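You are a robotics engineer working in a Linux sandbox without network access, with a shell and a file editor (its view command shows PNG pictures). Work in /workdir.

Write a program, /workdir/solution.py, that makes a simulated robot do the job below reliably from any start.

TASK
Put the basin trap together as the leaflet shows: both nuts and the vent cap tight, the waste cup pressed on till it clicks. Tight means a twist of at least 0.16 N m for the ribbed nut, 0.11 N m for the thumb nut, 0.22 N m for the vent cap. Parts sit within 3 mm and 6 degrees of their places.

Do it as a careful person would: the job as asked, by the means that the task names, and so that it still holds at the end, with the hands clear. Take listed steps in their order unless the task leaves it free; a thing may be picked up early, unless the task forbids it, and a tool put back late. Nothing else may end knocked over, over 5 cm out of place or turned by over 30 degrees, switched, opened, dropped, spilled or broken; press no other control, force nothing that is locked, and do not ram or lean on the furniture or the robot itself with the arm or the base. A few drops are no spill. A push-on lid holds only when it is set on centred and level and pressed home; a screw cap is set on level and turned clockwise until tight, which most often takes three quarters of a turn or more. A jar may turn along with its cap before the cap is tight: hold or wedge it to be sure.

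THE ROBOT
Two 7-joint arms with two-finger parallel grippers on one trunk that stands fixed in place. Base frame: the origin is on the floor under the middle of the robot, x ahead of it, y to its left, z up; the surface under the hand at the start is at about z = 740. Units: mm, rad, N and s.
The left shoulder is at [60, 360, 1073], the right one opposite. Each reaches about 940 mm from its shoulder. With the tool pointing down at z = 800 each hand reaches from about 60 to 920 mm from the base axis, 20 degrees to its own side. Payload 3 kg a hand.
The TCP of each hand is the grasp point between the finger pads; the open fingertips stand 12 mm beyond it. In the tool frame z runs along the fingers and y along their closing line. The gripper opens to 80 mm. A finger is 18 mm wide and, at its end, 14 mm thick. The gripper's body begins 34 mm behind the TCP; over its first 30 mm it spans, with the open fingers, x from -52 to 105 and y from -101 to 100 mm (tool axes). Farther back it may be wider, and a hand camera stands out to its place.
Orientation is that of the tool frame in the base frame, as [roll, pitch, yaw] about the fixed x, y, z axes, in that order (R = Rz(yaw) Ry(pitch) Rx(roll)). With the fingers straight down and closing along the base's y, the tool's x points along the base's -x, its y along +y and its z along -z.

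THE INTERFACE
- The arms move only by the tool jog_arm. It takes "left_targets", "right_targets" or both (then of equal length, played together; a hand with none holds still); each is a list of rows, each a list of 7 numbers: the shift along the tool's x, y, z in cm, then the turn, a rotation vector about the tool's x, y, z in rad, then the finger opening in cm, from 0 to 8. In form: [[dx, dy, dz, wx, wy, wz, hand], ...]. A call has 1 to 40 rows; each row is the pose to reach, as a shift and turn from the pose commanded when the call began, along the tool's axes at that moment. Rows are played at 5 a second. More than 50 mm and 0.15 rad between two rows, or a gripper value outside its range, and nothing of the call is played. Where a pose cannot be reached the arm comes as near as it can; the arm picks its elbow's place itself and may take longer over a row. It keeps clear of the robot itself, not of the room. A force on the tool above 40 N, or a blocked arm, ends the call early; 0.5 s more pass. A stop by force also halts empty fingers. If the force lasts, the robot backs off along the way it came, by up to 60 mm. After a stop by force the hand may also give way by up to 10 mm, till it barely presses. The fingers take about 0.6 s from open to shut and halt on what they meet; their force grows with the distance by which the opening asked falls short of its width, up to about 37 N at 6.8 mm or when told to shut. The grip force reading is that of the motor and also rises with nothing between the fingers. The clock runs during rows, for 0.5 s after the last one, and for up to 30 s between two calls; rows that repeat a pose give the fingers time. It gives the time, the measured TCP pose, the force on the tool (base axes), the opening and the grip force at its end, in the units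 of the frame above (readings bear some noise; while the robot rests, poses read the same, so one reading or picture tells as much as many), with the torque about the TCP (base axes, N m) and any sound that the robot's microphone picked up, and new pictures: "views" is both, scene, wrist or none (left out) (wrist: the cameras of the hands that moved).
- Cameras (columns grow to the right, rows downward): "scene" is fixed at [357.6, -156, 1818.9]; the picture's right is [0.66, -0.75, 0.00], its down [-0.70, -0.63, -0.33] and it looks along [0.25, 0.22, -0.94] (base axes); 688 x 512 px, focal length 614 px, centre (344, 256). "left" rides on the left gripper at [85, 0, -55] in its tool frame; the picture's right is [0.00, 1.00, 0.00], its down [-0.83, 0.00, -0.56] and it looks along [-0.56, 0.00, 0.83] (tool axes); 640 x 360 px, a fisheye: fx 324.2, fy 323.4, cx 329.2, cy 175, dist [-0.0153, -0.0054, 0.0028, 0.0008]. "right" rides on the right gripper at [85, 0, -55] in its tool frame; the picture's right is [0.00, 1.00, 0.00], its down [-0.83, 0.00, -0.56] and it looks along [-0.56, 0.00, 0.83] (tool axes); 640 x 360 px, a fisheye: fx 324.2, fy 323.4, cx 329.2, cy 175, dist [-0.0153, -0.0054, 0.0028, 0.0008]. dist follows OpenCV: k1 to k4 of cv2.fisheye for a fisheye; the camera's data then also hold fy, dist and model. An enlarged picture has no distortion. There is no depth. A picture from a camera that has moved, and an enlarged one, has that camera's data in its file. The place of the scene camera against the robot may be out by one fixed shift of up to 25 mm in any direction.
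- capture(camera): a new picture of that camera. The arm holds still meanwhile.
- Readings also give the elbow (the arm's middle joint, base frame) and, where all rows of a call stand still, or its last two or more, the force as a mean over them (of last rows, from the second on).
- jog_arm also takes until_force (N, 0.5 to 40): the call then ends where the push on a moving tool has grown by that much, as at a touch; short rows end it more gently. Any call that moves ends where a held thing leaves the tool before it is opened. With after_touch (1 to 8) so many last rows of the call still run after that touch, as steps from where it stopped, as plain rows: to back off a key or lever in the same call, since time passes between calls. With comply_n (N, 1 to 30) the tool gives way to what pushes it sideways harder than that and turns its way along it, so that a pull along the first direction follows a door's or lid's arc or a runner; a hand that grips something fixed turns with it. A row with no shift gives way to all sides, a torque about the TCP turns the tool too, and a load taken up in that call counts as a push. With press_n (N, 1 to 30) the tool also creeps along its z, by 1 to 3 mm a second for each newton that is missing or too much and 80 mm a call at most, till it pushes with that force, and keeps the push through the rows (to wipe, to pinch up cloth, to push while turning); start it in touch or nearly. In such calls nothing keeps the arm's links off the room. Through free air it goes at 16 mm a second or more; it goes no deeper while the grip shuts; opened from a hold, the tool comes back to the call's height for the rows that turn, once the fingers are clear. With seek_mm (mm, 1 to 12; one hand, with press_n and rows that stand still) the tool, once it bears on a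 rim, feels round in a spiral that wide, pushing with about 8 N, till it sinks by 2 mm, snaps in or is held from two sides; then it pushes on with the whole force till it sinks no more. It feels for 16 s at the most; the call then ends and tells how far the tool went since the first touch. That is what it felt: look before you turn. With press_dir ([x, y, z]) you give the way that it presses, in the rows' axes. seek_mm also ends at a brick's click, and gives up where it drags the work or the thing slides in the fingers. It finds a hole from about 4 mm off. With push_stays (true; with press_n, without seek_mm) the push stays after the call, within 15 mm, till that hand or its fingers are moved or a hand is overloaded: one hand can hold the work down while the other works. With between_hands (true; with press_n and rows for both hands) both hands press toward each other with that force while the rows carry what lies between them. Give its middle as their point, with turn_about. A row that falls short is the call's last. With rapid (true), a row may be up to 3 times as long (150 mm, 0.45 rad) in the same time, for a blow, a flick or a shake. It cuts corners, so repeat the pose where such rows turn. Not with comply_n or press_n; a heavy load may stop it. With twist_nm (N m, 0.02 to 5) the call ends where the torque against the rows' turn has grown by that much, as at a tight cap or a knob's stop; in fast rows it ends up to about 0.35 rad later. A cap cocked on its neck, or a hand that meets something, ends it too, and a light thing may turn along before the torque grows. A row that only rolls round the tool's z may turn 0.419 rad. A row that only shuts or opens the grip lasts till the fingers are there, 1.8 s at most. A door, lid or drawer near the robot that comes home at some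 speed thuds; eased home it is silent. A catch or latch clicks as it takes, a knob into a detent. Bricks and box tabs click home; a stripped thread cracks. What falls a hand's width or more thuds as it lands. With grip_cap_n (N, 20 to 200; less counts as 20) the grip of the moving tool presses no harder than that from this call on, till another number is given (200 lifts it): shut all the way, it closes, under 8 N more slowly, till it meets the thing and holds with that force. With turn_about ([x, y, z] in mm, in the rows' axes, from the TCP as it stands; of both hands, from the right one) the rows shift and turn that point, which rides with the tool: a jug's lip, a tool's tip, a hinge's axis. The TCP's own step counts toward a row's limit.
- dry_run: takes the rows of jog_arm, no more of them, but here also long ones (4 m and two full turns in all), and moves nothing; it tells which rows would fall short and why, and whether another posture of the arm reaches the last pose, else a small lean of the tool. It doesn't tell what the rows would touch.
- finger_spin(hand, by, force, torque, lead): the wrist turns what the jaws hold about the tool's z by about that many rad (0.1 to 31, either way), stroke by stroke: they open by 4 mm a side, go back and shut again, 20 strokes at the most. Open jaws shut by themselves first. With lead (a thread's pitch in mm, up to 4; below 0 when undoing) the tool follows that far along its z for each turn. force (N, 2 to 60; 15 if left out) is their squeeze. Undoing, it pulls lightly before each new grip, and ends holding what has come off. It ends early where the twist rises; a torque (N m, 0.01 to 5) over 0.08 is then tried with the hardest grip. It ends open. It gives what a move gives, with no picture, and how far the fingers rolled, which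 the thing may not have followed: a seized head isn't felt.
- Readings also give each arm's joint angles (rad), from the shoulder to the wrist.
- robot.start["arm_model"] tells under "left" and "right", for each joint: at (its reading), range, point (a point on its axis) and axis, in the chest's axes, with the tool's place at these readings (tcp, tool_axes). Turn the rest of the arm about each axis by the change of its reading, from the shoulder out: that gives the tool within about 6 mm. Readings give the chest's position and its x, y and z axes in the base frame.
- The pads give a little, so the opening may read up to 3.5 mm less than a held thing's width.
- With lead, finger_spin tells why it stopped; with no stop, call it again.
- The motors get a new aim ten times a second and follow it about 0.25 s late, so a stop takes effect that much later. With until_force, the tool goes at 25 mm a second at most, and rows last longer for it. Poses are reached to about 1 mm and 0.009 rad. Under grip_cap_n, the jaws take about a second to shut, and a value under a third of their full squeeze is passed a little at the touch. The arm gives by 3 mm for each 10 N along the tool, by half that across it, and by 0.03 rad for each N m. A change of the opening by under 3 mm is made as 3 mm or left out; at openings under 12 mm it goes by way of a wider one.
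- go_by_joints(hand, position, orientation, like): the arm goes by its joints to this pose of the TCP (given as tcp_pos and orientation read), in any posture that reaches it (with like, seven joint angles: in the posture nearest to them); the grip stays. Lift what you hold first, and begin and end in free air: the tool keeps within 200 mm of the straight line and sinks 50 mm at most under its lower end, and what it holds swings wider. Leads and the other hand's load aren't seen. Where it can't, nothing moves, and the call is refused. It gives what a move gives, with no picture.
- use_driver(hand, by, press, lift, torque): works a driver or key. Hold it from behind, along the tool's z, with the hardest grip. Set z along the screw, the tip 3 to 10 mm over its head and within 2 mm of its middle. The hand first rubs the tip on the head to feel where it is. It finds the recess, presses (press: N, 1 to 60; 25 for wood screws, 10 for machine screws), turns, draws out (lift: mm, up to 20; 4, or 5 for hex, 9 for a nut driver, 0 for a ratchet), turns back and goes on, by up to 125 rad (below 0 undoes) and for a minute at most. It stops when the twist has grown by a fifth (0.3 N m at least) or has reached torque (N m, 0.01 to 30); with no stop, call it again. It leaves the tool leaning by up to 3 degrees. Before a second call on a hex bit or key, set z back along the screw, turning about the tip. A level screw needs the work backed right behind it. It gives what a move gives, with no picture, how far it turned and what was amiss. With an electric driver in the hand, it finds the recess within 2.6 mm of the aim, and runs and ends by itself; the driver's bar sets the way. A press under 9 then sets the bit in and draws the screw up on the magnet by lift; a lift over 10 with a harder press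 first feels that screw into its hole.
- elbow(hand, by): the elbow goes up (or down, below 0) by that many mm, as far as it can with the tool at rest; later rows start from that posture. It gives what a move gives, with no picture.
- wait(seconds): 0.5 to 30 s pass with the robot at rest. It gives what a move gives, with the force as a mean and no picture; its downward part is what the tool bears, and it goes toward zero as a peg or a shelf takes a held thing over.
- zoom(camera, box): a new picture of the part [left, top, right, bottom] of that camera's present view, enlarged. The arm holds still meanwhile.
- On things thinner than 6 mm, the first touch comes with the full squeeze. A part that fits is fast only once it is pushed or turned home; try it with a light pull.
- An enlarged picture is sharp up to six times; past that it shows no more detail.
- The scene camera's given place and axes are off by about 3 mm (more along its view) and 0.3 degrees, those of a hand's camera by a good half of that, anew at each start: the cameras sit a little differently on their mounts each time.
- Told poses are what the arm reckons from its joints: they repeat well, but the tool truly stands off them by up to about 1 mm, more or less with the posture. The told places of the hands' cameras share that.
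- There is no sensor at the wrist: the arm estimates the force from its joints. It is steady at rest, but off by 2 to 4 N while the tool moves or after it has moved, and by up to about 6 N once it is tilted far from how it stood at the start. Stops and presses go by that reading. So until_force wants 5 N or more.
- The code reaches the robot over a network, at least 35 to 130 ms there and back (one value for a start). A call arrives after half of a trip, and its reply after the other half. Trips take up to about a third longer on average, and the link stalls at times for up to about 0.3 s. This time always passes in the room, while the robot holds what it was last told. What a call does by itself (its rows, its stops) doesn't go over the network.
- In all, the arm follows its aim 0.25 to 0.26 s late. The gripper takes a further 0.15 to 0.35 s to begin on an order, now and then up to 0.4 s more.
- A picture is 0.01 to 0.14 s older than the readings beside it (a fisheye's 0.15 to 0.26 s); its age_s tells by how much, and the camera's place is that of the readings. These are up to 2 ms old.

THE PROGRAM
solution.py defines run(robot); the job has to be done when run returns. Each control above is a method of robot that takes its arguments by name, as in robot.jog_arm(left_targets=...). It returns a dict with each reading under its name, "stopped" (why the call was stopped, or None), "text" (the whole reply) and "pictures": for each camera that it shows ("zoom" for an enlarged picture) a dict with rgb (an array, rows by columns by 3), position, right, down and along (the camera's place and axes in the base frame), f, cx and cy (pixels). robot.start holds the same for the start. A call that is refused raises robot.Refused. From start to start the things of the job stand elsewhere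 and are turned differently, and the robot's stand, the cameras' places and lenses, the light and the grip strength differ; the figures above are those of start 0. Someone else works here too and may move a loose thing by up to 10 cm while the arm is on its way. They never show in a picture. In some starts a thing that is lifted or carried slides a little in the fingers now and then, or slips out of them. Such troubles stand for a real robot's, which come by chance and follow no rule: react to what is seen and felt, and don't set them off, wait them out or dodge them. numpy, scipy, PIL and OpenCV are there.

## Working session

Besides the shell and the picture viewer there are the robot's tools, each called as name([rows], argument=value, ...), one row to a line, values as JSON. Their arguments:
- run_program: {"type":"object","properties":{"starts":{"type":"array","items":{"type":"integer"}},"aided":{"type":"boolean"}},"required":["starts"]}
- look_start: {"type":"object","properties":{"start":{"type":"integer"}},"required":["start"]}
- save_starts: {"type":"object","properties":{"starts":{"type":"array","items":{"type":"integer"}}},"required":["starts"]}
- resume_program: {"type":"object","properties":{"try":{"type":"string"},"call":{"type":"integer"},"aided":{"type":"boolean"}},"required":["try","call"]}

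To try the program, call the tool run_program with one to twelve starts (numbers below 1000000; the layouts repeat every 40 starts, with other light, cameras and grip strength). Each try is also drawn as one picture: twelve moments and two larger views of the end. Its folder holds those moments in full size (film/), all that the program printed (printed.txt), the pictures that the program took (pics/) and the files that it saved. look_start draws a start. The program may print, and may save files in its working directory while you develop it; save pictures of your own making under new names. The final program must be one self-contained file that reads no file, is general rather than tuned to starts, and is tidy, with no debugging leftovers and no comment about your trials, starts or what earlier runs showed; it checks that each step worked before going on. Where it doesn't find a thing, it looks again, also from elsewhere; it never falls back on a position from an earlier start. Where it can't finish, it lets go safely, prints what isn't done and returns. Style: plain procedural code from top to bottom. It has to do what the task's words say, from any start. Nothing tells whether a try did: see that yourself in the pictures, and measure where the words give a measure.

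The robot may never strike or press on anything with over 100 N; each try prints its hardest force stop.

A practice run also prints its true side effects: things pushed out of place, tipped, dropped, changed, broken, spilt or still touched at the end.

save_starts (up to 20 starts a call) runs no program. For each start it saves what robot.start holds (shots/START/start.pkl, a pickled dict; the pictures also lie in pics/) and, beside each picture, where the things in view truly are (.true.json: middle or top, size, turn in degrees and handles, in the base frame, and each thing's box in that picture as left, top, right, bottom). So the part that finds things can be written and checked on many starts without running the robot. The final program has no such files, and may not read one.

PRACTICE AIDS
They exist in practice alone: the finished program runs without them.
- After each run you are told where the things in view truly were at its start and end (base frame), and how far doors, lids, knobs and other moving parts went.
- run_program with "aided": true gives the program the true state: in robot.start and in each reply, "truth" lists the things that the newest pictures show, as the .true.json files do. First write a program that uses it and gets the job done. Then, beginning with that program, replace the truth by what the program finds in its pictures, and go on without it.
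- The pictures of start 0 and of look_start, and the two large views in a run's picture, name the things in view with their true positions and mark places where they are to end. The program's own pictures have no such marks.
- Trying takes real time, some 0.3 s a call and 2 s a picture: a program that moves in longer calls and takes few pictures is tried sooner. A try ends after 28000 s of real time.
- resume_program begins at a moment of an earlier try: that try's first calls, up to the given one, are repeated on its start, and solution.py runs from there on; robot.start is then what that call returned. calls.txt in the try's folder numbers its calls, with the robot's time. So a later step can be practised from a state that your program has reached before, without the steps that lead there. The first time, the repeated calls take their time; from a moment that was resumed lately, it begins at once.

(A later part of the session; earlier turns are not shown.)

```bash
cd /workdir; cat src/70_take.py
```

```text
# ---------------------------------------------------------------- taking and putting down

LEANS = np.linspace(-1.5, 0.8, 24)


def wall_span(name):
    """From where to where, as radii, a pair of flat pads holds a ring's wall."""
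    return np.sqrt(BORE[name] ** 2 - 64), RADIUS[name]


def grip_width(name, axis, closing):
    """How wide a part, or a ring's wall, is between pads that close along this line."""
    if name in RINGS or upright(axis):
        return GRIP[name][1]
    skew = abs(axis @ closing)
    square = np.sqrt(1.0001 - skew ** 2)
    return min(2 * RADIUS[name] * square + HEIGHT[name] * skew, (2 * RADIUS[name] + 24 * skew) / square)


def open_for(name, axis=UP, closing=None):
    """How far the jaws stand open to go round a part or a ring's wall."""
    if name in RINGS:
        return np.ptp(wall_span(name)) + (9 if upright(axis) else 14)
    return min(grip_width(name, axis, closing) + (15 if upright(axis) else 22), 80)


def on_neck(name, foot):
    rim = PARTS[STEPS[name].neck][0]
    return np.linalg.norm((foot - rim)[:2]) < 25 and foot[2] > rim[2] - 45


def neck_and_parts(name):
    """The neck of a part and all parts that go on it."""
    return [STEPS[name].neck] + [other for other in STEPS if STEPS[other].neck == STEPS[name].neck]


def grip_place(name, foot, axis, axes, aside=0.0, lift=0.0):
    """Where the tool holds a part when it has these axes. A tilted ring is taken at the higher of two sides."""
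    pointing, closing = axes[:, 2], axes[:, 1]
    lowest = FINGERTIP * -pointing[2] + 9 * np.hypot(*pointing[:2])
    if name in RINGS:
        side = closing if upright(axis) or closing[:2] @ axis[:2] < 0 else -closing
        foot = foot + unit(side - axis * (side @ axis)) * np.mean(wall_span(name))
    if upright(axis):
        return foot + axis * GRIP[name][0] + UP * (lowest + lift) + (aside * axes[:, 0] - 4 * pointing) * [1, 1, 0]
    if name in RINGS:
        return foot - pointing * (GRIP[name][0] + FINGERTIP)
    at, z = foot + axis * WAIST[name] - 3 * pointing, hull_points(name, foot, axis)[:, 2]
    return np.r_[at[:2], max(at[2], z.min() + 1.5 + lift + lowest, z.max() - 30)]


def grips(hand, name, foot, axis, parts, leans, shift=(0, 0), skew=0.0):
    """The choices of gripping a part that lies among these other parts: so many mm aside and higher than is best,
    and so far askew of a part that has fallen over."""
    yaws = easy_yaw(hand, foot) + np.linspace(-2.5, 2.5, 51 if len(leans) == 1 else 31)
    if on_its_side(axis) and (name not in RINGS or on_neck(name, foot)):
        yaws = np.arctan2(axis[1], axis[0]) + np.array([0, np.pi]) + np.pi / 2 * (name in RINGS) + skew
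    frames = np.array([tool_axes(yaw, lean) for lean in leans for yaw in yaws])
    if grip_width(name, axis, frames[0][:, 1]) > 70:
        return []
    if name in RINGS and not upright(axis):
        frames = np.vstack([swing(UP, unit(axis * share + UP * (1 - share))) @ frames for share in (0, 0.25, 0.5, 0.75, 1)])
    ats = np.array([grip_place(name, foot, axis, axes, *shift) for axes in frames])
    field, floor = heights(parts, [name]), min(ground(foot), hull_points(name, foot, axis)[:, 2].min() + 3)
    if on_neck(name, foot):
        field, floor = heights(parts, neck_and_parts(name)), TABLE
        field[field < PARTS[STEPS[name].neck][0][2] + 1] = TABLE
    merits = ease(hand, ats, frames, tool_points(open_for(name, axis, frames[0][:, 1]) + 4), field, floor)
    merits -= 15 * (1 + frames[..., 2] @ axis) if name in RINGS else 4 * np.abs(frames[:, 2, 0]) + min(np.abs(shift).sum() / 2, 3)
    behind = ((hull_points(name, foot, axis) - ats[:, None]) @ frames)[..., 2].min(1) < 2.5 - PALM
    return [Pose(hand, *choice) for choice in zip(ats[~behind], frames[~behind], merits[~behind])]


def any_grips(name, without=()):
    """All grips that the hands can get on a part where it lies, if some others were not there; the easiest come last."""
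    (foot, axis), parts = PARTS[name], {other: pose for other, pose in PARTS.items() if other not in without}
    few = (-0.6, -0.4, -0.2, 0, 0.2, 0.4)
    if on_neck(name, foot):
        ways = [([0], (0, 0))]
    elif name in RINGS:
        ways = [(few, (0, 0))]
    elif upright(axis):
        ways = [(LEANS, (0, 0)), *[(few, (aside, 4)) for aside in (-4, 0, 4)]]
    else:
        ways = [(LEANS, (0, 0)), *[([0], (0, 12))] * (RADIUS[name] > 15)]
        ways += [(few, (0, 0), skew) for skew in np.radians(range(-75, 91, 15)) if skew and on_its_side(axis)]
    choices = [grip for hand in ARMS for way in ways for grip in grips(hand, name, foot, axis, parts, *way)]
    return sorted((grip for grip in choices if grip.ease >= 0), key=lambda grip: grip.ease)


def over_neck(hand, name, parts, side=1):
    """The choices of holding a part where it is set on. A ring is held at this side of it, tipped at first and then level."""
    rim, field = PARTS[STEPS[name].neck][0], heights(parts, neck_and_parts(name))
    at = rim + UP * (STEPS[name].set_on + GRIP[name][0] + FINGERTIP)
    if name not in RINGS:
        return poses_over(hand, at, tool_points(open_for(name)), field, rim[2], -3)
    aside = side * np.mean(wall_span(name))
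    tipped = (tool_points(40) + [0, aside, 0]) @ turn([-side * HOOK[name], 0, 0]).T
    return [min(pair, key=lambda pose: pose.ease) for pair in zip(
        poses_over(hand, at + UP * 8, tipped, field, rim[2], -3),
        poses_over(hand, at + UP * 8, tool_points(40), field, rim[2], -3, aside))]


def straight_grip(name, foot, axis, parts):
    """The easiest grip from straight above by a hand that also gets to the part's neck, if the part can be set on so."""
    options = []
    for hand in ARMS:
        there = easiest(over_neck(hand, name, parts))
        if there and (upright(axis) or name in RINGS):
            options += [grip._replace(ease=min(grip.ease, there.ease) + 0.3 * max(grip.ease, there.ease))
                        for grip in grips(hand, name, foot, axis, parts, [0]) if grip.ease >= 0]
    return easiest(options)


def hold_of(name, at, axes):
    """How a part that stands as noted would sit in the tool. The pads turn a ring's wall square to them."""
    foot, axis = PARTS[name]
    holds = {'name': name, 'foot': (foot - at) @ axes, 'axis': axis @ axes, 'width': grip_width(name, axis, axes[:, 1])}
    if name in RINGS and not upright(axis):
        holds['foot'] = np.array([0, np.copysign(np.mean(wall_span(name)), holds['foot'][1]), FINGERTIP + GRIP[name][0]])
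        holds['axis'] = unit(holds['axis'] * [1, 0, 1] - 0.05 * UP)
    return holds


def aim_at(robot, name, grip):
    """Looks at a part from over a grip, and gives the grip as it suits the part's true place."""
    foot, axis = PARTS[name]
    fit = measure(robot, grip.hand, name, foot, axis, sideways=9, depth=1.5, tilt=0 if level(axis) else 0.2, above=-99)
    if fit.share < 0.62:
        raise forget(name)
    yaw = turn(UP * (np.arctan2(*fit.axis[1::-1]) - np.arctan2(*axis[1::-1])) * on_its_side(axis))
    middle, eye = middle_of(name, foot, axis), hand_camera(grip.hand)['position']
    sight = middle_of(name, fit.foot, fit.axis) - eye
    seen = eye + sight * (middle[2] - eye[2]) / sight[2]
    PARTS[name] = seen + yaw @ (foot - middle), yaw @ axis
    return grip._replace(at=seen + yaw @ (grip.at - middle), axes=yaw @ grip.axes)


def take(robot, name, grip):
    """Grips a part and lifts it."""
    hand, arm, axis = grip.hand, ARMS[grip.hand], PARTS[name][1]
    over = max(hull_points(name, *PARTS[name])[:, 2].max() + FINGERTIP + 18 - grip.at[2], 25)
    opening = open_for(name, axis, grip.axes[:, 1])
    travel(robot, hand, grip.at + UP * over, grip.axes, opening)
    _, at, axes, _ = aim_at(robot, name, grip)
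    move(robot, hand, at + UP * (over - 12), axes, rest=1)
    if name in RINGS:
        stopped = move(robot, hand, at - UP * 5, axes, step=4, until_force=5)
        touched = arm['at'][2] + GRIP[name][0] - at[2] if stopped else 0
        at = at + UP * touched
        clear = touched < 3.5 and not move(robot, hand, at, axes, rest=2)
    else:
        move(robot, hand, at, axes, step=5, rest=2, until_force=8)
        clear = arm['at'][2] < at[2] + 2.5
    if clear:
        move(robot, hand, at, axes, 0, rest=4, grip_cap_n=20 if name in RINGS else 200)
    gripped = abs(arm['width'] - GRIP[name][1]) < 2.6 if name in RINGS or upright(axis) else arm['width'] > 4
    if not (clear and gripped):
        move(robot, hand, opening=opening, rest=3)
        move(robot, hand, at + UP * over, axes, step=8)
        raise forget(name)
    arm['holds'] = dict(hold_of(name, arm['at'], arm['axes']), width=arm['width'])
    del PARTS[name]
    if move(robot, hand, at + UP * 25, axes, step=8, until_force=15 if on_neck(name, at) else None):
        LAST_SEEN[name] = at
        let_go(robot, hand, over)
        raise Trouble(f'the {TITLE[name]} is stuck')


def check_load(robot, hand):
    """Measures how a part sits in the fingers."""
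    arm, holds = ARMS[hand], ARMS[hand]['holds']
    for reach, tilt in ((3, 0.12), (10, 0.5)):
        fit = measure(robot, hand, holds['name'], *load_pose(hand), sideways=reach, depth=reach, tilt=tilt)
        if fit.share > 0.65:
            holds.update(foot=(fit.foot - arm['at']) @ arm['axes'], axis=fit.axis @ arm['axes'])
            return
    raise Trouble(f"the {TITLE[holds['name']]} is not to be made out in the fingers")


def let_go(robot, hand, rise):
    """Opens the jaws a little and draws the hand up by so many mm."""
    arm = ARMS[hand]
    holds, arm['holds'] = arm['holds'], None
    at, axes, opening = arm['at'], arm['axes'], arm['width'] + 13
    if holds and holds['name'] in RINGS:
        at = at - axes[:, 1] * np.sign(holds['foot'][1]) * (2.5 if holds['name'] == 'gasket' else 0)
        opening = {'washer': 18, 'ring': 17, 'gasket': 16}[holds['name']]
    move(robot, hand, at, axes, opening, rest=5)
    move(robot, hand, at + UP * rise, axes, step=8)


def free_spots(name, near):
    """Places on the bare table with room for a part and the fingers round it; the nearest and handiest come first."""
    free = (cv2.morphologyEx(BARE.astype(np.uint8), cv2.MORPH_CLOSE, np.ones((25, 25), np.uint8)) > 0) & (heights(PARTS, [name]) <= TABLE)
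    room_round = cv2.distanceTransform(np.pad(free, 1).astype(np.uint8), cv2.DIST_L2, 3)[1:-1:10, 1:-1:10] * CELL
    wide = room_round > RADIUS[name] + 40
    spots, rim = GRID[::10, ::10][wide], PARTS[STEPS[name].neck][0]
    cost = (np.linalg.norm(spots - near[:2], axis=1) + 2 * np.linalg.norm(spots - rim[:2] + [150, 0], axis=1)
            - 3 * np.minimum(room_round[wide], 110))
    return [np.r_[spot, TABLE] for spot in spots[np.argsort(cost)]]


def landing(holds, lean):
    """For a held part that is put down at this lean: the height of the tool over the table, and how badly it turns out."""
    name, axes = holds['name'], tool_axes(0, lean)
    part = (hull_points(name, holds['foot'], holds['axis']) @ axes[2]).min()
    height = max(-part, FINGERTIP * np.cos(lean) + 9 * abs(np.sin(lean)) + 1, 6 - (HAND @ axes[2]).min())
    tilt = round(np.degrees(tilt_of(axes @ holds['axis'])))
    rests = RESTS[name][np.clip([tilt, tilt - 8, tilt + 8], 0, 180)]
    return height, 30 * rests.max() + 12 * abs(np.radians(tilt) - rests[0]) + 1.5 * (height + part) + abs(lean)


def stand(hand, holds, spot, lean):
    """The best pose at this lean in which a hand puts a part on a spot.

    A part that stays on its side is laid with its top toward the robot, where the hand can lean furthest over it."""
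    frames = np.array([tool_axes(easy_yaw(hand, spot) + yaw, lean) for yaw in np.linspace(-2.4, 2.4, 17)])
    ats = spot + UP * landing(holds, lean)[0] - frames @ middle_of(holds['name'], holds['foot'], holds['axis']) * [1, 1, 0]
    merits = ease(hand, ats + UP, frames, tool_points(holds['width'] + 15, holds), heights(PARTS, [holds['name']]), TABLE)
    merits += (merits >= 0) * 8 * (1 - (frames @ holds['axis'])[:, 0])
    return easiest(Pose(hand, *choice) for choice in zip(ats, frames, merits))


def put_down(robot, down):
    """Puts the part that a hand holds on the table."""
    arm, name = ARMS[down.hand], ARMS[down.hand]['holds']['name']
    travel(robot, down.hand, down.at + UP * 20, down.axes)
    move(robot, down.hand, down.at - UP * 5, down.axes, step=4, until_force=6)
    foot, axis = load_pose(down.hand)
    let_go(robot, down.hand, max(hull_points(name, foot, axis)[:, 2].max() + 30 - arm['at'][2], 25))
    PARTS[name] = np.r_[foot[:2], TABLE], UP
    if tilt_of(axis) > 0.3:
        LAST_SEEN[name] = middle_of(name, foot, axis)


def push_leaflet(robot, place):
    """Makes room at a place just before the leaflet: slides the nearer end of it back a little, but only once."""
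    middle, yaw = FIXTURES['leaflet']
    x, y, _ = (place - middle) @ turn(UP * yaw)
    if 'leaflet' in PUSHED or x < -230 or abs(y) > 280:
        return False
    ways = [(placed('leaflet', [-118, np.copysign(end, y), 40]), tool_axes(yaw + skew, lean))
            for end in (190, 170) for skew in (-0.5, 0, 0.5) for lean in (0.2, 0.35, 0.5)]
    (ats, frames), push, poses = (np.array(column) for column in zip(*ways)), turn(UP * yaw) @ [78, 0, 0], []
    for hand in ARMS:
        before = ease(hand, ats, frames, tool_points(0), heights(PARTS), TABLE)
        after = ease(hand, ats + push, frames, tool_points(0), heights(PARTS, ['leaflet']), TABLE)
        poses += [Pose(hand, *choice) for choice in zip(ats, frames, np.minimum(before, after))]
    pose = easiest(poses)
    if not pose:
        return False
    travel(robot, pose.hand, pose.at, pose.axes, 0)
    PUSHED.append('leaflet')
    move(robot, pose.hand, pose.at + push, pose.axes, step=4, until_force=12)
    move(robot, pose.hand, pose.at, pose.axes, step=10)
    views = look_at(robot, placed('leaflet', [(-96, -170, 0), (-96, 170, 0)])[:, :2].tolist())
    FIXTURES['leaflet'] = find_fixture(views, 'leaflet', np.linalg.norm(GRID - middle[:2], axis=-1) < 60)[:2]
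    return True


def ways_to_bring(name):
    """Grips on a part, each with a lean at which to put it down, and what that costs; the cheapest come first."""
    best = {(grip.hand, *np.round(PARTS[name][1] @ grip.axes, 2)): grip for grip in any_grips(name)}
    ways = []
    for grip in best.values():
        holds = hold_of(name, grip.at, grip.axes)
        askew = abs(holds['axis'][1])
        leans = LEANS if askew < 0.1 else [-np.arcsin(grip.axes[2, 0])]
        for cost, lean in sorted((landing(holds, lean)[1], lean) for lean in leans)[:2]:
            ways.append((cost + 8 * askew - grip.ease / 2, grip, holds, lean))
    return sorted(ways, key=lambda way: way[0])


def bring(robot, name, later):
    """Puts a part more upright if it has fallen, and on a spot where it can be taken from straight above,
    also once the parts stand as in later. Tells whether a way to do so was found."""
    ways, plans = ways_to_bring(name), []
    handy = (spot for spot in free_spots(name, PARTS[name][0])[:60] if straight_grip(name, spot, UP, later))
    spots = [spot for _, spot in zip(range(8), handy)] if ways else []
    for cost, grip, holds, lean in ways[:60]:
        downs = [(spot, stand(grip.hand, holds, spot, lean)) for spot in spots]
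        plans += [(cost + k - down.ease / 2, grip, spot, lean, down) for k, (spot, down) in enumerate(downs) if down]
        if len(plans) > (0 if upright(PARTS[name][1]) else 60):
            break
    if plans:
        cost, grip, spot, lean, down = min(plans, key=lambda plan: plan[0])
        take(robot, name, grip)
        put_down(robot, stand(grip.hand, ARMS[grip.hand]['holds'], spot, lean) or down)
    return bool(plans)


def make_room(robot, name):
    """Moves what keeps the hands from a part: a neighbour, or else the leaflet. Tells whether it did."""
    foot = PARTS[name][0]
    gaps = {other: np.linalg.norm(PARTS[other][0] - foot) for other in STEPS if other in PARTS and other not in (name, *MOUNTED)}
    near = sorted((other for other in gaps if gaps[other] < 140), key=gaps.get)
    for k, other in enumerate(near):
        if any_grips(name, near[:k + 1]) and bring(robot, other, PARTS):
            return True
    return push_leaflet(robot, foot)


def fetch(robot, name):
    """Takes a part so that it can be set on; one that has fallen or stands badly is first put right. Gives the hand."""
    for _ in range(7):
        if name in LAST_SEEN:
            search(robot, name)
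        grip = straight_grip(name, *PARTS[name], PARTS)
        if grip:
            take(robot, name, grip)
            return grip.hand
        if not (bring(robot, name, PARTS) or make_room(robot, name)):
            LAST_SEEN[name] = middle_of(name, *PARTS[name])
            break
    raise Trouble(f'no hand gets at the {TITLE[name]}')


def clear_away(robot):
    """Puts whatever a hand still holds on the table."""
    for hand, arm in ARMS.items():
        if arm['holds']:
            lean = min(LEANS, key=lambda lean: landing(arm['holds'], lean)[1])
            downs = (stand(hand, arm['holds'], spot, lean) for spot in free_spots(arm['holds']['name'], arm['at'])[:60])
            down = next(filter(None, downs), None)
            if not down:
                raise Trouble(f"there is no room to put the {TITLE[arm['holds']['name']]} down")
            put_down(robot, down)
```

```bash
cd /workdir; cat src/80_mount.py; cat dev/log.py; cat dev/mk.sh dev/rs.sh; cat dev/util.py
```

```text
# ---------------------------------------------------------------- putting together

def home_of(name):
    return PARTS[STEPS[name].neck][0] + UP * STEPS[name].home


def at_turn_of(name):
    """How the parts will stand when this one's turn has come."""
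    return {**PARTS, **{other: (home_of(other), UP) for other in steps_before(name)}}


def sits(name):
    """Tells whether a part is on its neck at least as far as the hand brings it."""
    (foot, axis), step = PARTS[name], STEPS[name]
    off, tilt = foot - PARTS[step.neck][0], tilt_of(axis)
    return np.hypot(*off[:2]) < 4.5 and tilt < 0.3 and off[2] + RADIUS[name] * np.sin(tilt) < step.set_on + 3


def set_on(robot, hand, name):
    """Lowers the part that a hand holds onto its neck, as far as it goes without force, and lets go of it."""
    arm, step, hook = ARMS[hand], STEPS[name], HOOK.get(name, 0)
    rim, guide = PARTS[step.neck][0], PARTS[step.guide][0]
    aim = np.r_[guide[:2], rim[2] + step.clear]
    axes = max(over_neck(hand, name, PARTS, -np.sign(arm['holds']['foot'][1])), key=lambda pose: pose.ease).axes
    far = unit(axes @ arm['holds']['foot'] * [1, 1, 0]) * (hook > 0)
    wanted = unit(UP + far * hook)
    axes = swing(axes @ arm['holds']['axis'], wanted) @ axes
    travel(robot, hand, aim + UP * 40 - axes @ arm['holds']['foot'], axes)
    for nudge in ((0, 0, 0), (0, 0, 0), (1.2, 0, 0), (-1.2, 0, 0), (0, 1.2, 0), (0, -1.2, 0)):
        check_load(robot, hand)
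        if angle_between(load_pose(hand)[1], wanted) > 0.04:
            axes = swing(load_pose(hand)[1], wanted) @ arm['axes']
            if tilt_of(-axes[:, 2]) > 0.35:
                raise Trouble(f'the {TITLE[name]} has tipped in the fingers')
            move(robot, hand, aim + UP * 40 - axes @ arm['holds']['foot'], axes, rest=3)
        fit = measure(robot, hand, step.guide, guide, depth=0.3, above=HEIGHT[step.guide] - 25)
        if fit.share > 0.65:
            aim[:2] = fit.foot[:2]
        at = aim + axes @ (nudge - arm['holds']['foot'])
        move(robot, hand, at + UP * (3 + 20 * hook) + 1.2 * far, axes, step=10, rest=2)
        if hook:
            move(robot, hand, at + UP * 0.3 + 1.2 * far, axes, step=2, rest=1)
            move(robot, hand, at + UP * 0.3 - 0.4 * far, axes, rest=1)
        move(robot, hand, at + UP * (step.set_on - step.clear - 2) - 0.4 * far, axes, step=4, until_force=6)
        if load_pose(hand)[0][2] < rim[2] + step.set_on + 1.8:
            break
        move(robot, hand, at + UP * 40, axes, step=10, rest=3)
    else:
        raise Trouble(f'the {TITLE[name]} does not go on')
    if hook:
        back, tip = swing(wanted, unit(UP + far * hook / 4)), arm['at'] + axes[:, 2] * FINGERTIP + 3 * far
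        move(robot, hand, tip + back @ (arm['at'] - tip) - UP * 0.5, back @ axes, rest=1)
    if name in ('nut', 'cap'):
        spin(robot, hand, name, 3, lead=THREADS[name][1])
    let_go(robot, hand, 35)
    PARTS[name] = np.r_[aim[:2], rim[2] + step.set_on], UP


def press_down(robot, hand, name, yaw, opening, face, force):
    """Presses with both fingertips on a part's face, which lies so far over its foot."""
    step = STEPS[name]
    at = np.r_[PARTS[step.guide][0][:2], home_of(name)[2] + face + FINGERTIP]
    over, axes = at + UP * (step.clear - step.home + HEIGHT[name] - face + 8), tool_axes(easy_yaw(hand, at) + yaw)
    travel(robot, hand, over, axes)
    move(robot, hand, over, axes, opening, rest=4)
    move(robot, hand, at - UP * (1 + 0.6 * force), axes, step=3, until_force=force)
    move(robot, hand, over, axes, step=10)


def in_place(robot, hand, name):
    """Tells whether a part sits where it belongs, and if so notes it as mounted."""
    home = home_of(name)
    pose = viewpoints(name, home)[hand]
    travel(robot, hand, pose.at, pose.axes, 80)
    picture = close_up(robot, hand, hull_points(name, home, UP, HEIGHT[name] - 35), 8)
    fit = fit_part(picture, name, home, UP, 5, 5, 0.15, HEIGHT[name] - 35, stack_under(name, home))
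    top = home + UP * HEIGHT[name]
    sight = unit(fit.foot + fit.axis * HEIGHT[name] - picture['position'])
    seen = picture['position'] + sight * (top[2] - picture['position'][2]) / sight[2]
    good = (fit.share > 0.62 and colour_share(picture, ARMS[hand]['table tint'], name, fit) > 0.3
            and np.linalg.norm(seen - top) < 2.6 and abs(fit.foot[2] - home[2]) < 4 and tilt_of(fit.axis) < 0.07)
    if good:
        PARTS[name] = seen - UP * HEIGHT[name], UP
        MOUNTED.append(name)
    return good


def spin(robot, hand, name, by, **lead):
    """Turns a part clockwise by so many rad, or till the twist is well over what counts as tight. Tells whether it is."""
    reply = note(robot.finger_spin(hand=hand, by=by, force=25, torque=THREADS[name][0], **lead))
    ARMS[hand].update(holds=None, opening=ARMS[hand]['width'])
    return 'twist' in (reply['stopped'] or '')


def screw_tight(robot, hand, name):
    """Screws down a part that sits on its thread. The pipe keeps the palm from following the ribbed nut down."""
    arm, foot = ARMS[hand], PARTS[name][0]
    axes = tool_axes(easy_yaw(hand, foot))
    at = grip_place(name, foot, UP, axes) - UP * 8 * (name == 'nut')
    over = np.r_[at[:2], PARTS[STEPS[name].neck][0][2] + max(STEPS[name].clear + 8, STEPS[name].set_on + HEIGHT[name]) + 22]
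    travel(robot, hand, over, axes, open_for(name))
    move(robot, hand, at, axes, step=4, rest=2, until_force=5)
    move(robot, hand, opening=0, rest=4, grip_cap_n=200)
    lead = {} if name == 'nut' else {'lead': THREADS[name][1]}
    tight = abs(arm['width'] - GRIP[name][1]) < 3 and any(spin(robot, hand, name, 20, **lead) for _ in range(9))
    move(robot, hand, opening=max(arm['width'], open_for(name)), rest=3)
    move(robot, hand, over, step=10)
    if not tight:
        raise forget(name)


def side_holds(hand, other):
    """Ways for a hand to come at the waste cup from the side while the other one works over it: path, axes and joints."""
    cup = PARTS['cup'][0] + UP * 17.5
    frames = np.repeat([tool_axes(yaw, lean) for lean in (1.5, 1.3) for yaw in np.radians(np.arange(-120, 25, 6))], 40, 0)
    low, high = ARMS[hand]['model']['range'].T
    joints = np.random.default_rng(0).uniform(low + 0.3, high - 0.3, (len(frames), 7))
    over = cup[None] + UP * 55, tool_axes(easy_yaw(other, cup))[None]
    working = arm_points(other, elbow_up(other, *over)[0], np.zeros((0, 3)))[0, ::20] + UP * 30
    field, merit, path = heights(PARTS, neck_and_parts('cup')), 0.7 + frames[:, 2, 2], []
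    for back, up in ((2, 0), (70, 0), (70, 90), (70, 180), (70, 250)):
        ats = cup - back * frames[..., 2] + UP * up
        joints, leeway = solve_joints(hand, ats, frames, joints)
        kept = room(arm_points(hand, joints, tool_points(60)), field, TABLE)
        merit = np.minimum(merit, np.minimum(leeway, 0.1 + kept / 20 - (kept < 3)))
        if not path:
            links = chain(hand, joints)[0]
            links = links[:, 3:4] + np.linspace(0, 1, 5)[:, None] * (links[:, 4:5] - links[:, 3:4])
            merit = np.minimum(merit, np.linalg.norm(links[:, :, None] - working, axis=3).min((1, 2)) / 150 - 0.8)
            merit = np.minimum(merit, links[:, 0, 1] * np.sign(ARMS[hand]['shoulder'][1]) / 300 - 0.4)
        good = merit > 0.1
        frames, joints, merit, path = frames[good], joints[good], merit[good], [each[good] for each in path + [ats]]
        if not good.any():
            return []
    near = np.linalg.norm(joints - ARMS[hand]['joints'], axis=1)
    return [([ats[k] for ats in path], frames[k], joints[k]) for k in np.argsort(0.03 * near - merit)[:6]]


def hold_cup(robot, hand, ways):
    """Takes the waste cup from the side, so that it can't turn."""
    arm = ARMS[hand]
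    for path, axes, joints in ways:
        if go_by_joints(robot, hand, path[-1], axes, joints):
            break
    else:
        raise Trouble(f'the {hand} hand finds no way to the waste cup')
    arm['steadies'] = path, axes
    stopped = move(robot, hand, path[1], axes, 62, step=20, rest=2)
    stopped = stopped or move(robot, hand, path[0], axes, step=5, rest=2, until_force=8)
    if np.linalg.norm(arm['at'] - path[0]) > 3:
        raise Trouble(f'the {hand} hand does not get at the waste cup ({stopped or "out of reach"})')
    move(robot, hand, path[0], axes, 0, rest=5, grip_cap_n=200)
    if abs(arm['width'] - 40) > 3:
        raise Trouble(f'the {hand} hand has no hold on the waste cup')


def leave_cup(robot, hand):
    arm = ARMS[hand]
    path, axes = arm.pop('steadies')
    move(robot, hand, opening=62, rest=5)
    move(robot, hand, np.r_[path[1][:2], max(arm['at'][2], path[1][2])], axes, step=10)
    move(robot, hand, path[-1], axes, step=20)
    at, axes = resting_pose(hand)
    joints = elbow_up(hand, at[None], axes[None])[0][0]
    if not any(go_by_joints(robot, hand, at + shift, axes, joints) for shift in ([0, 0, 60], [100, 0, 60], [200, 0, 100])):
        raise Trouble(f'the {hand} hand finds no way back')


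def screw_thumb_nut(robot):
    """The cup and its pipe turn freely, so one hand holds the cup while the other turns the nut. Gives the latter."""
    for hand, holder in (('right', 'left'), ('left', 'right')):
        ways = easiest(over_neck(hand, 'thumb', PARTS)) and side_holds(holder, hand)
        if ways:
            break
    else:
        raise Trouble('the waste cup can not be held')
    for each in ARMS:
        park(robot, each)
    try:
        hold_cup(robot, holder, ways)
        screw_tight(robot, hand, 'thumb')
    finally:
        park(robot, hand)
        if 'steadies' in ARMS[holder]:
            leave_cup(robot, holder)
    return hand


def nearest_hand(name):
    """Of the hands that get over a part's place, the one that is nearer to it."""
    return min(viewpoints(name, home_of(name)), key=lambda hand: np.linalg.norm(ARMS[hand]['at'] - home_of(name)))


def finish(robot, name):
    """Screws or presses home a part that sits on its neck, if it needs that. Tells whether it is then in its place."""
    hand = nearest_hand(name)
    if name == 'thumb':
        hand = screw_thumb_nut(robot)
    elif name in THREADS:
        screw_tight(robot, hand, name)
    elif name == 'cup':
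        for force in (30, 36, 40):
            if not CLICKS:
                press_down(robot, hand, name, 0, 43.5, 39.2, force)
    return (name != 'cup' or CLICKS) and in_place(robot, hand, name)


def mount(robot, name):
    """Does one step of the leaflet, or what is left of it."""
    if name in LAST_SEEN:
        search(robot, name)
    if sits(name):
        for yaw in (0, 1.57) if name in RINGS else ():
            press_down(robot, nearest_hand(name), name, yaw, 2 * BORE[name] + 2, HEIGHT[name], 6)
        if finish(robot, name):
            return
        LAST_SEEN[name] = PARTS[name][0]
    hand = fetch(robot, name)
    CLICKS.clear()
    set_on(robot, hand, name)
    if not finish(robot, name):
        raise forget(name)


def make_handy(robot, name):
    """Moves a part that could not be taken from straight above when its turn comes."""
    for _ in range(3):
        if name in LAST_SEEN:
            search(robot, name)
        if (straight_grip(name, *PARTS[name], at_turn_of(name)) or bring(robot, name, at_turn_of(name))
                or not make_room(robot, name)):
            return


def persist(robot, tries, job, *args):
    """Does a job with empty hands, trying again after a trouble. Tells whether it got done."""
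    for _ in range(tries):
        try:
            clear_away(robot)
            job(robot, *args)
            return True
        except (Trouble, robot.Refused) as trouble:
            print(f'Trouble: {trouble}.')
    return False


def run(robot):
    read_start(robot)
    if (persist(robot, 3, survey) and all(persist(robot, 3, calibrate, hand) for hand in ARMS)
            and persist(robot, 3, measure_necks)):
        for name in STEPS:
            if name not in LAST_SEEN:
                persist(robot, 3, make_handy, name)
        for name in STEPS:
            if not persist(robot, 8, mount, name):
                break
    for hand in ARMS:
        persist(robot, 2, park, hand)
    left = [TITLE[name] for name in STEPS if name not in MOUNTED]
    print('Not mounted: ' + ', '.join(left) if left else 'The trap is put together.')


# ---- development only
import pickle as _pk, time as _tm, sys as _sys, traceback as _tb
np.set_printoptions(suppress=True,linewidth=250,precision=2)
_N={'inlet pipe':'pipe','blue washer':'washer','red ring':'ring','valve seat':'seat','valve float':'float','black gasket':'gasket','strainer':'strainer','drain cover':'cover','ribbed nut':'nut','vent cap':'cap','waste cup':'cup','thumb nut':'thumb'}
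_calls=open('calls.pkl','wb'); _said=set(); _T={}; _c=[0,0,0.0]; _f=open('log.txt','w')
def _log(*a): print('[%d t%.0f]'%(_c[0],_c[2]),*a,file=_f); _f.flush()
def _who():
    fr=_sys._getframe(2); n=[]
    while fr and len(n)<2:
        x=fr.f_code.co_name
        if x not in('follow','move','pass_over','close_up','measure','call','<lambda>','fit_part','wrapped','<listcomp>','<genexpr>'): n.append(x)
        fr=fr.f_back
    return '<'.join(n)
class _Spy:
    def __init__(s,r): s.r=r; s.start=r.start; s.Refused=r.Refused
    def __getattr__(s,name):
        fn=getattr(s.r,name)
        def call(**k):
            try: r=fn(**k)
            except s.r.Refused as e: _log(name,'REFUSED',e); raise
            _c[0]+=1; _c[2]=r.get('time_s',_c[2])
            for t in r.get('truth',[]) or []:
                if t['name'] in _N:
                    n=_N[t['name']]; old=_T.get(n); _T[n]=(_c[0],t)
                    if old and n in MOUNTED and n in THREADS and t['yaw']!=old[1]['yaw']: _log('YAW',n,old[1]['yaw'],'->',t['yaw'])
            if name in('zoom','capture'): return r
            _pk.dump((_c[0],name,_who(),k,{a:b for a,b in r.items() if a not in('pictures','truth','text')}),_calls); _calls.flush()
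            h=k.get('hand') or ('left' if 'left_targets' in k else 'right')
            extra=[l[:160] for l in r['text'].split('\n') if not l.startswith(('left_','right_','chest','time_s','stops so far','left joints','right joints','truth'))]
            extra=['TOUCH' if 'changed by as much' in e else e for e in extra if not e.startswith('stops so far') and not('leant' in e and e in _said)]; _said.update(extra)
            opts={a:b for a,b in k.items() if a in('until_force','by','lead','torque','press_n')}
            if extra or opts or name!='jog_arm' or 'travel' not in _who():
                _log(_who(),name if name!='jog_arm' else '',h[0],np.array(r[h+'_tcp_pos']),'w',r[h+'_width'],'F',np.array(r[h+'_ft_force']),opts or '',extra or '')
            return r
        return call
def overlay(pic,name,foot,axis,above=-12,stack=(),text=''):
    im=pic['rgb'].copy(); Fm=swing(UP,axis)
    if 'hidden' in pic: im[pic['hidden']>0]=im[pic['hidden']>0]//2+np.uint8([60,0,0])
    P,T,W=visible_edges(name,(pic['position']-foot)@Fm,above,stack)
    for (u,v),w in zip(project(pic,foot+P@Fm.T),W):
        if abs(u)<5000 and abs(v)<5000: cv2.circle(im,(int(round(u)),int(round(v))),2,(255,0,255) if w==1 else (0,255,255),-1)
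    cv2.putText(im,text,(5,30),0,1,(255,255,0),2)
    return im
_fit=fit_part
def fit_part(picture,name,foot,axis=UP,sideways=6.0,depth=4.0,tilt=0.0,above=-12,stack=()):
    out=_fit(picture,name,foot,axis,sideways,depth,tilt,above,stack); f,a,q,sup=out; _c[1]+=1; who=_who().split('<')[0]
    k=dict(depth=depth,tilt=tilt,above=above,stack=stack)
    cv2.imwrite('fit_%03d_%s.jpg'%(_c[1],name),overlay(picture,name,f,a,above,stack,'%d %s %s %.2f'%(_c[1],name,who,q))[...,::-1],[1,80])
    p={x:y for x,y in picture.items() if x!='edges'}; p['rgb']=cv2.imencode('.jpg',p['rgb'],[1,97,cv2.IMWRITE_JPEG_SAMPLING_FACTOR,cv2.IMWRITE_JPEG_SAMPLING_FACTOR_444])[1]; p['hidden']=cv2.imencode('.png',p['hidden'])[1]
    h=min(ARMS,key=lambda h:np.linalg.norm(ARMS[h]['at']-picture['position'])); R=ARMS[h]['axes']
    tr=_T.get(name); tr=tr[1] if tr and tr[0]==_c[0] else None
    _pk.dump(dict(pic=p,name=name,foot=foot,axis=axis,sideways=sideways,k=k,out=tuple(out),who=who,tint=ARMS[h].get('table tint'),true=tr),open('fit_%03d_%s.pkl'%(_c[1],name),'wb'))
    col=''
    if name in STEPS and 'table tint' in ARMS[h] and 'inlet' in PARTS: col='col %.2f'%colour_share(picture,ARMS[h]['table tint'],name,out)
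    _log('  FIT',_c[1],who,name,f,'d(tool)',np.round((f-foot)@R,1),'tilt',np.round(np.degrees(a@R)[:2],1),'up %.0f'%np.degrees(tilt_of(a)),'share %.2f sup %.0f'%(q,sup),col,' true %s tilt %s'%(tr['centre'],tr['tilt']) if tr else '')
    return out
_as_view=as_view; _v=[0]
def as_view(picture,at,axes,width):
    _v[0]+=1; p=dict(picture,rgb=cv2.imencode('.png',picture['rgb'])[1]); _pk.dump((p,at,axes,width),open('view_%03d.pkl'%_v[0],'wb'))
    cv2.imwrite('view_%03d.jpg'%_v[0],picture['rgb'][...,::-1]); return _as_view(picture,at,axes,width)
def _state(): return _pk.dumps(dict(ARMS=ARMS,FIXTURES=FIXTURES,PARTS=PARTS,LAST_SEEN=LAST_SEEN,MOUNTED=MOUNTED,BARE=np.packbits(BARE)))
def _wrap(name,after=None):
    fn=globals()[name]
    def wrapped(*a,**k):
        tag=' '.join(x for x in a if isinstance(x,str))
        if name not in('clear_away','find_parts','make_handy'): _log('==',name,tag)
        if name in('mount','screw_thumb_nut','bring'): open('state_%d.pkl'%_c[0],'wb').write(_state())
        try: r=fn(*a,**k)
        except Trouble as t: _log('!! TROUBLE in',name,t); raise
        if after: _log('  ->',after(r,*a))
        return r
    globals()[name]=wrapped
_wrap('mount'); _wrap('make_handy'); _wrap('bring',lambda r,*a:r); _wrap('search',lambda r,robot,n:PARTS[n]); _wrap('in_place',lambda r,*a:bool(r)); _wrap('clear_away'); _wrap('screw_thumb_nut')
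_wrap('calibrate',lambda r,robot,h:ARMS[h]['lens_shift'])
_wrap('survey',lambda r,*a:{n:(p[0][:2].round().tolist(),round(float(p[1]),2)) for n,p in FIXTURES.items()})
_wrap('find_parts',lambda r,*a:' '.join('%s%s%.2f%s'%(n,v[0].round().astype(int).tolist(),v[2],'' if v[1][2]>.99 else ' axis %s'%v[1]) for n,v in r.items()))
_run=run
def run(robot):
    t=_tm.time()
    try: _run(_Spy(robot))
    except Exception: _log(_tb.format_exc()); raise
    _log('END mounted',len(MOUNTED),'real %.0f s cpu %.0f s'%(_tm.time()-t,_tm.process_time()))
#!/bin/bash
# dev build: src + logging (+ extra file given as argument); 'final' = src only
cd /workdir
if [ "$1" = final ]; then cat src/*.py > solution.py; else cat src/*.py $1 dev/log.py > solution.py; fi
python3 -m py_compile solution.py && python3 dev/lint.py
#!/bin/bash
# dev/rs.sh TRY CALL [TRY CALL ...] < extra : dev build with those states inlined; extra defines run() and calls restore(robot)
cd /workdir
python3 - "$@" > /tmp/extra.py <<'PY'
import sys,base64,zlib
a=sys.argv[1:]
b=[(int(c),base64.b64encode(zlib.compress(open('/workdir/runs/%s/state_%s.pkl'%(t,c),'rb').read())).decode()) for t,c in zip(a[::2],a[1::2])]
print('''
def restore(robot):
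    import pickle,base64,zlib
    all_=[(c,pickle.loads(zlib.decompress(base64.b64decode(b)))) for c,b in %r]
    c,s=min(all_,key=lambda cs:sum(np.linalg.norm(cs[1]['ARMS'][h]['at']-robot.start[h+'_tcp_pos']) for h in ARMS if h+'_tcp_pos' in robot.start))
    for h in ARMS: ARMS[h].update(s['ARMS'][h])
    FIXTURES.update(s['FIXTURES']); PARTS.update(s['PARTS']); LAST_SEEN.update(s['LAST_SEEN']); MOUNTED.extend(s['MOUNTED'])
    BARE[:]=np.unpackbits(s['BARE'])[:BARE.size].reshape(BARE.shape)>0
    [ARMS[h].setdefault('aim',ARMS[h]['at']) for h in ARMS]; note(robot.start); _c[0]=c
'''%b)
PY
cat >> /tmp/extra.py
dev/mk.sh /tmp/extra.py
import json, numpy as np, glob, os
from PIL import Image
def load(path):
    path=path.replace('.png','').replace('.json','')
    d=json.load(open(path+'.json'))
    d={k:(np.array(v) if isinstance(v,list) else v) for k,v in d.items()}
    d['rgb']=np.array(Image.open(path+'.png').convert('RGB'))
    return d
def montage(ims,out,cols,size=None):
    import cv2
    if size: ims=[cv2.resize(i,(size,int(i.shape[0]*size/i.shape[1])),interpolation=cv2.INTER_AREA) for i in ims]
    h=max(i.shape[0] for i in ims); w=max(i.shape[1] for i in ims)
    S=np.zeros((h*((len(ims)+cols-1)//cols),w*min(cols,len(ims)),3),np.uint8)
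    for k,i in enumerate(ims): S[(k//cols)*h:(k//cols)*h+i.shape[0],(k%cols)*w:(k%cols)*w+i.shape[1]]=i if i.ndim==3 else i[...,None]
    Image.fromarray(S).save(out)
def lib(upto='99'):
    ns={}
    for f in sorted(glob.glob('/workdir/src/*.py')):
        if os.path.basename(f)[:2]<=upto: exec(compile(open(f).read(),f,'exec'),ns)
    return ns
def sdata(i):
    import pickle, cv2
    d=pickle.load(open('/workdir/data/survey_%d.pkl'%i,'rb'))
    for p in d['pics']: p['rgb']=cv2.imdecode(p['rgb'],1)
    return d
NAMES={'inlet pipe':'pipe','blue washer':'washer','red ring':'ring','valve seat':'seat','valve float':'float','black gasket':'gasket','strainer':'strainer','drain cover':'cover','ribbed nut':'nut','vent cap':'cap','waste cup':'cup','thumb nut':'thumb','ribbed board':'board','leaflet':'leaflet'}
def state(path):
    """the library with a saved state loaded"""
    import pickle, types
    L=lib(); s=pickle.load(open(glob.glob('/workdir/runs/'+path)[0],'rb'))
    for h in L['ARMS']: L['ARMS'][h].update(s['ARMS'][h])
    for k in ('FIXTURES','PARTS','LAST_SEEN'): L[k].update(s[k])
    L['MOUNTED'].extend(s['MOUNTED']); B=L['BARE']; B[:]=np.unpackbits(s['BARE'])[:B.size].reshape(B.shape)>0
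    np.set_printoptions(suppress=True,precision=2,linewidth=200)
    return L
```

```bash
cd /workdir; cat /tmp/t.py 2>/dev/null; cat dev/ed.py; cat dev/x_drop.py; cat dev/dig.py; ls runs | tail -30; nproc; df -h . | tail -1
```

```text
import sys; sys.path.insert(0,'dev')
from util import *
import pickle,cv2
L=lib(); UP=L['UP']
np.set_printoptions(suppress=True,precision=1,linewidth=200)
fs=['039_start53/fit_010','039_start53/fit_017','039_start53/fit_011','039_start53/fit_018','038_start45/fit_064','039_start83/fit_052','039_start83/fit_051','039_start83/fit_058','039_start83/fit_059','039_start83/fit_061']
for H in (12,12.4):
  L['PROFILE']['thumb']=[(4.2,0),(11.55,0),(12.05,0.5),(12.05,H-1.2),(10.8,H),(3.5,H),(3.2,H-.3),(3.2,1)]; L['HEIGHT']['thumb']=H
  for f in fs:
    d=pickle.load(open('runs/'+f+'_thumb.pkl','rb'))
    p=dict(d['pic']); p['rgb']=cv2.imdecode(p['rgb'],1); p['hidden']=cv2.imdecode(p['hidden'],0)
    foot=d['foot']+(d['axis']*12.4 if d['axis'][2]<0 else 0); r=[]
    if foot[2]<760: foot[2]=740
    for ft,ax in ((foot,UP),(foot+UP*H,-UP)):
        o=L['fit_part'](p,'thumb',ft,ax,8,5,0,-99,d['k']['stack']); r.append('%s %.2f %.0f'%(o.foot+ax*H/2,o.share,o.support))
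    print(H,f,d['who'],r,d.get('true') and (d['true']['centre'],d['true']['tilt']))
def sub(path, old, new):
    import glob
    path=glob.glob('/workdir/src/%s*'%path)[0] if len(path)==2 else path
    s=open(path).read()
    assert s.count(old)==1, (path, s.count(old), old)
    open(path,'w').write(s.replace(old,new))
def redef(path, name, new):
    """replace the top-level function name by the text new"""
    import glob, re
    path=glob.glob('/workdir/src/%s*'%path)[0]
    s=open(path).read()
    m=re.search(r'^def %s\(.*?(?=^\S|\Z)'%name, s[s.index('def %s('%name):].replace('def %s('%name,'def %s('%name,1), re.S|re.M)
    a=s.index('def %s('%name); rest=s[a+4:]; e=re.search(r'^\S',rest[rest.index('\n'):],re.M)
    b=a+4+rest.index('\n')+e.start() if e else len(s)
    open(path,'w').write(s[:a]+(new.strip('\n')+'\n\n\n' if new.strip() else '')+s[b:])
def drop(robot,name,pick,lean,place,h,rng):
    if name in LAST_SEEN: search(robot,name)
    foot,axis=PARTS[name]
    keep=GRIP[name]
    if name=='strainer': GRIP[name]=(0.3,55.5)
    g=easiest([g for hand in ARMS for g in grips(hand,name,foot,axis,PARTS,[pick])])
    if not g: raise Trouble('no grip for the test')
    try: take(robot,name,g)
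    finally: GRIP[name]=keep
    hand=g.hand; arm=ARMS[hand]
    spot=FIXTURES['trap'][0]+[*place,0]
    yaws=easy_yaw(hand,spot)+rng.permutation(np.linspace(-2.2,2.2,23)); frames=np.array([tool_axes(y,lean) for y in yaws])
    for up in range(0,150,10):
        ats=spot+UP*(max(h,landing(arm['holds'],lean)[0])+up)-frames@middle_of(name,arm['holds']['foot'],arm['holds']['axis'])*[1,1,0]
        e=ease(hand,ats,frames,tool_points(arm['width']+24,arm['holds']),heights(PARTS),TABLE)
        if e.max()>=0: break
    else: raise Trouble('no pose for the test')
    k=np.argmax(e>=0); travel(robot,hand,ats[k],frames[k])
    arm['holds']=None; move(robot,hand,opening=min(80,arm['width']+(14 if name in RINGS else 22)),rest=4); LAST_SEEN[name]=arm['at']
    move(robot,hand,arm['at']+UP*50)
    _log('DROPPED',name,'lean',pick,lean,'at',ats[k])
    open('state_%d.pkl'%_c[0],'wb').write(_state())
def recover(robot,name):
    hand=fetch(robot,name); arm=ARMS[hand]
    move(robot,hand,arm['at']+UP*40,rest=3); check_load(robot,hand)
    _log('RECOVERED',name,'held axis',load_pose(hand)[1],'truth',_T.get(name,(0,{}))[1].get('tilt'))
def run(robot):
    restore(robot)
    rng=np.random.default_rng(SEED)
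    for name,*how in PLAN:
        if not persist(robot,1,drop,name,*how,rng): _log('NOT DROPPED',name); continue
        if not persist(robot,3,recover,name):
            _log('NOT RECOVERED',name,_T.get(name))
    persist(robot,1,lambda r:None)
    for hand in ARMS: park(robot,hand)
    open('state_%d.pkl'%_c[0],'wb').write(_state())
"""digest of a try's log: python3 dev/dig.py runs/NNN_startM ..."""
import sys,re,glob,os
for d in sys.argv[1:]:
    d=glob.glob('/workdir/runs/%s*'%d) if not os.path.isdir(d) else [d]
    for d in sorted(d):
        print('#####',d); cur=''; checks=0
        for l in open(d+'/log.txt'):
            l=l.rstrip(); show=False
            if '== mount' in l: checks=0
            if 'FIT' in l:
                sh=float(re.search(r'share ([\d.]+)',l)[1]); col=re.search(r'col ([\d.]+)',l)
                dt=[float(x) for x in re.search(r'd\(tool\) \[(.*?)\]',l)[1].split()]
                if 'check_load' in l: checks+=1
                show=sh<0.78 or (col and float(col[1])<0.55) or checks>1 and 'check_load' in l or 'examine' in l or ('calibrate' not in l and 'necks' not in l and max(map(abs,dt))>2.5)
            elif any(k in l for k in('TROUBLE','REFUSED','bring','search','END','Traceback','Error','leant','heard','False','push_leaf','out of reach','fell short')) : show='take<bring' not in l and 'put_down<' not in l or 'leant' in l or 'heard' in l
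            elif 'finger_spin' in l: show="'by': 3," not in l or 'stopped' in l
            elif 'stopped' in l: show=True
            elif 'press_down' in l and 'until' in l: show=True
            else:
                m=re.search(r' F \[(.*?)\]',l)
                show=bool(m) and max(abs(float(x)) for x in m[1].split())>8
            if show: print(l[:230].replace('the twist at the wrist rose to the torque asked for','TWIST'))
        print(open(d+'/printed.txt').read()[-700:] if os.path.exists(d+'/printed.txt') else '')
027_start18
028_start18
029_start43
030_start40
030_start58
031_start11
032_start40
032_start58
033_start40
034_start40
035_start40
036_start40
037_start47
037_start50
038_start42
038_start45
038_start46
038_start48
038_start49
038_start51
039_start41
039_start44
039_start52
039_start53
039_start54
039_start55
039_start56
039_start59
039_start83
039_start98
2
/dev/vda        252G  3.4G   78G   5% /
```

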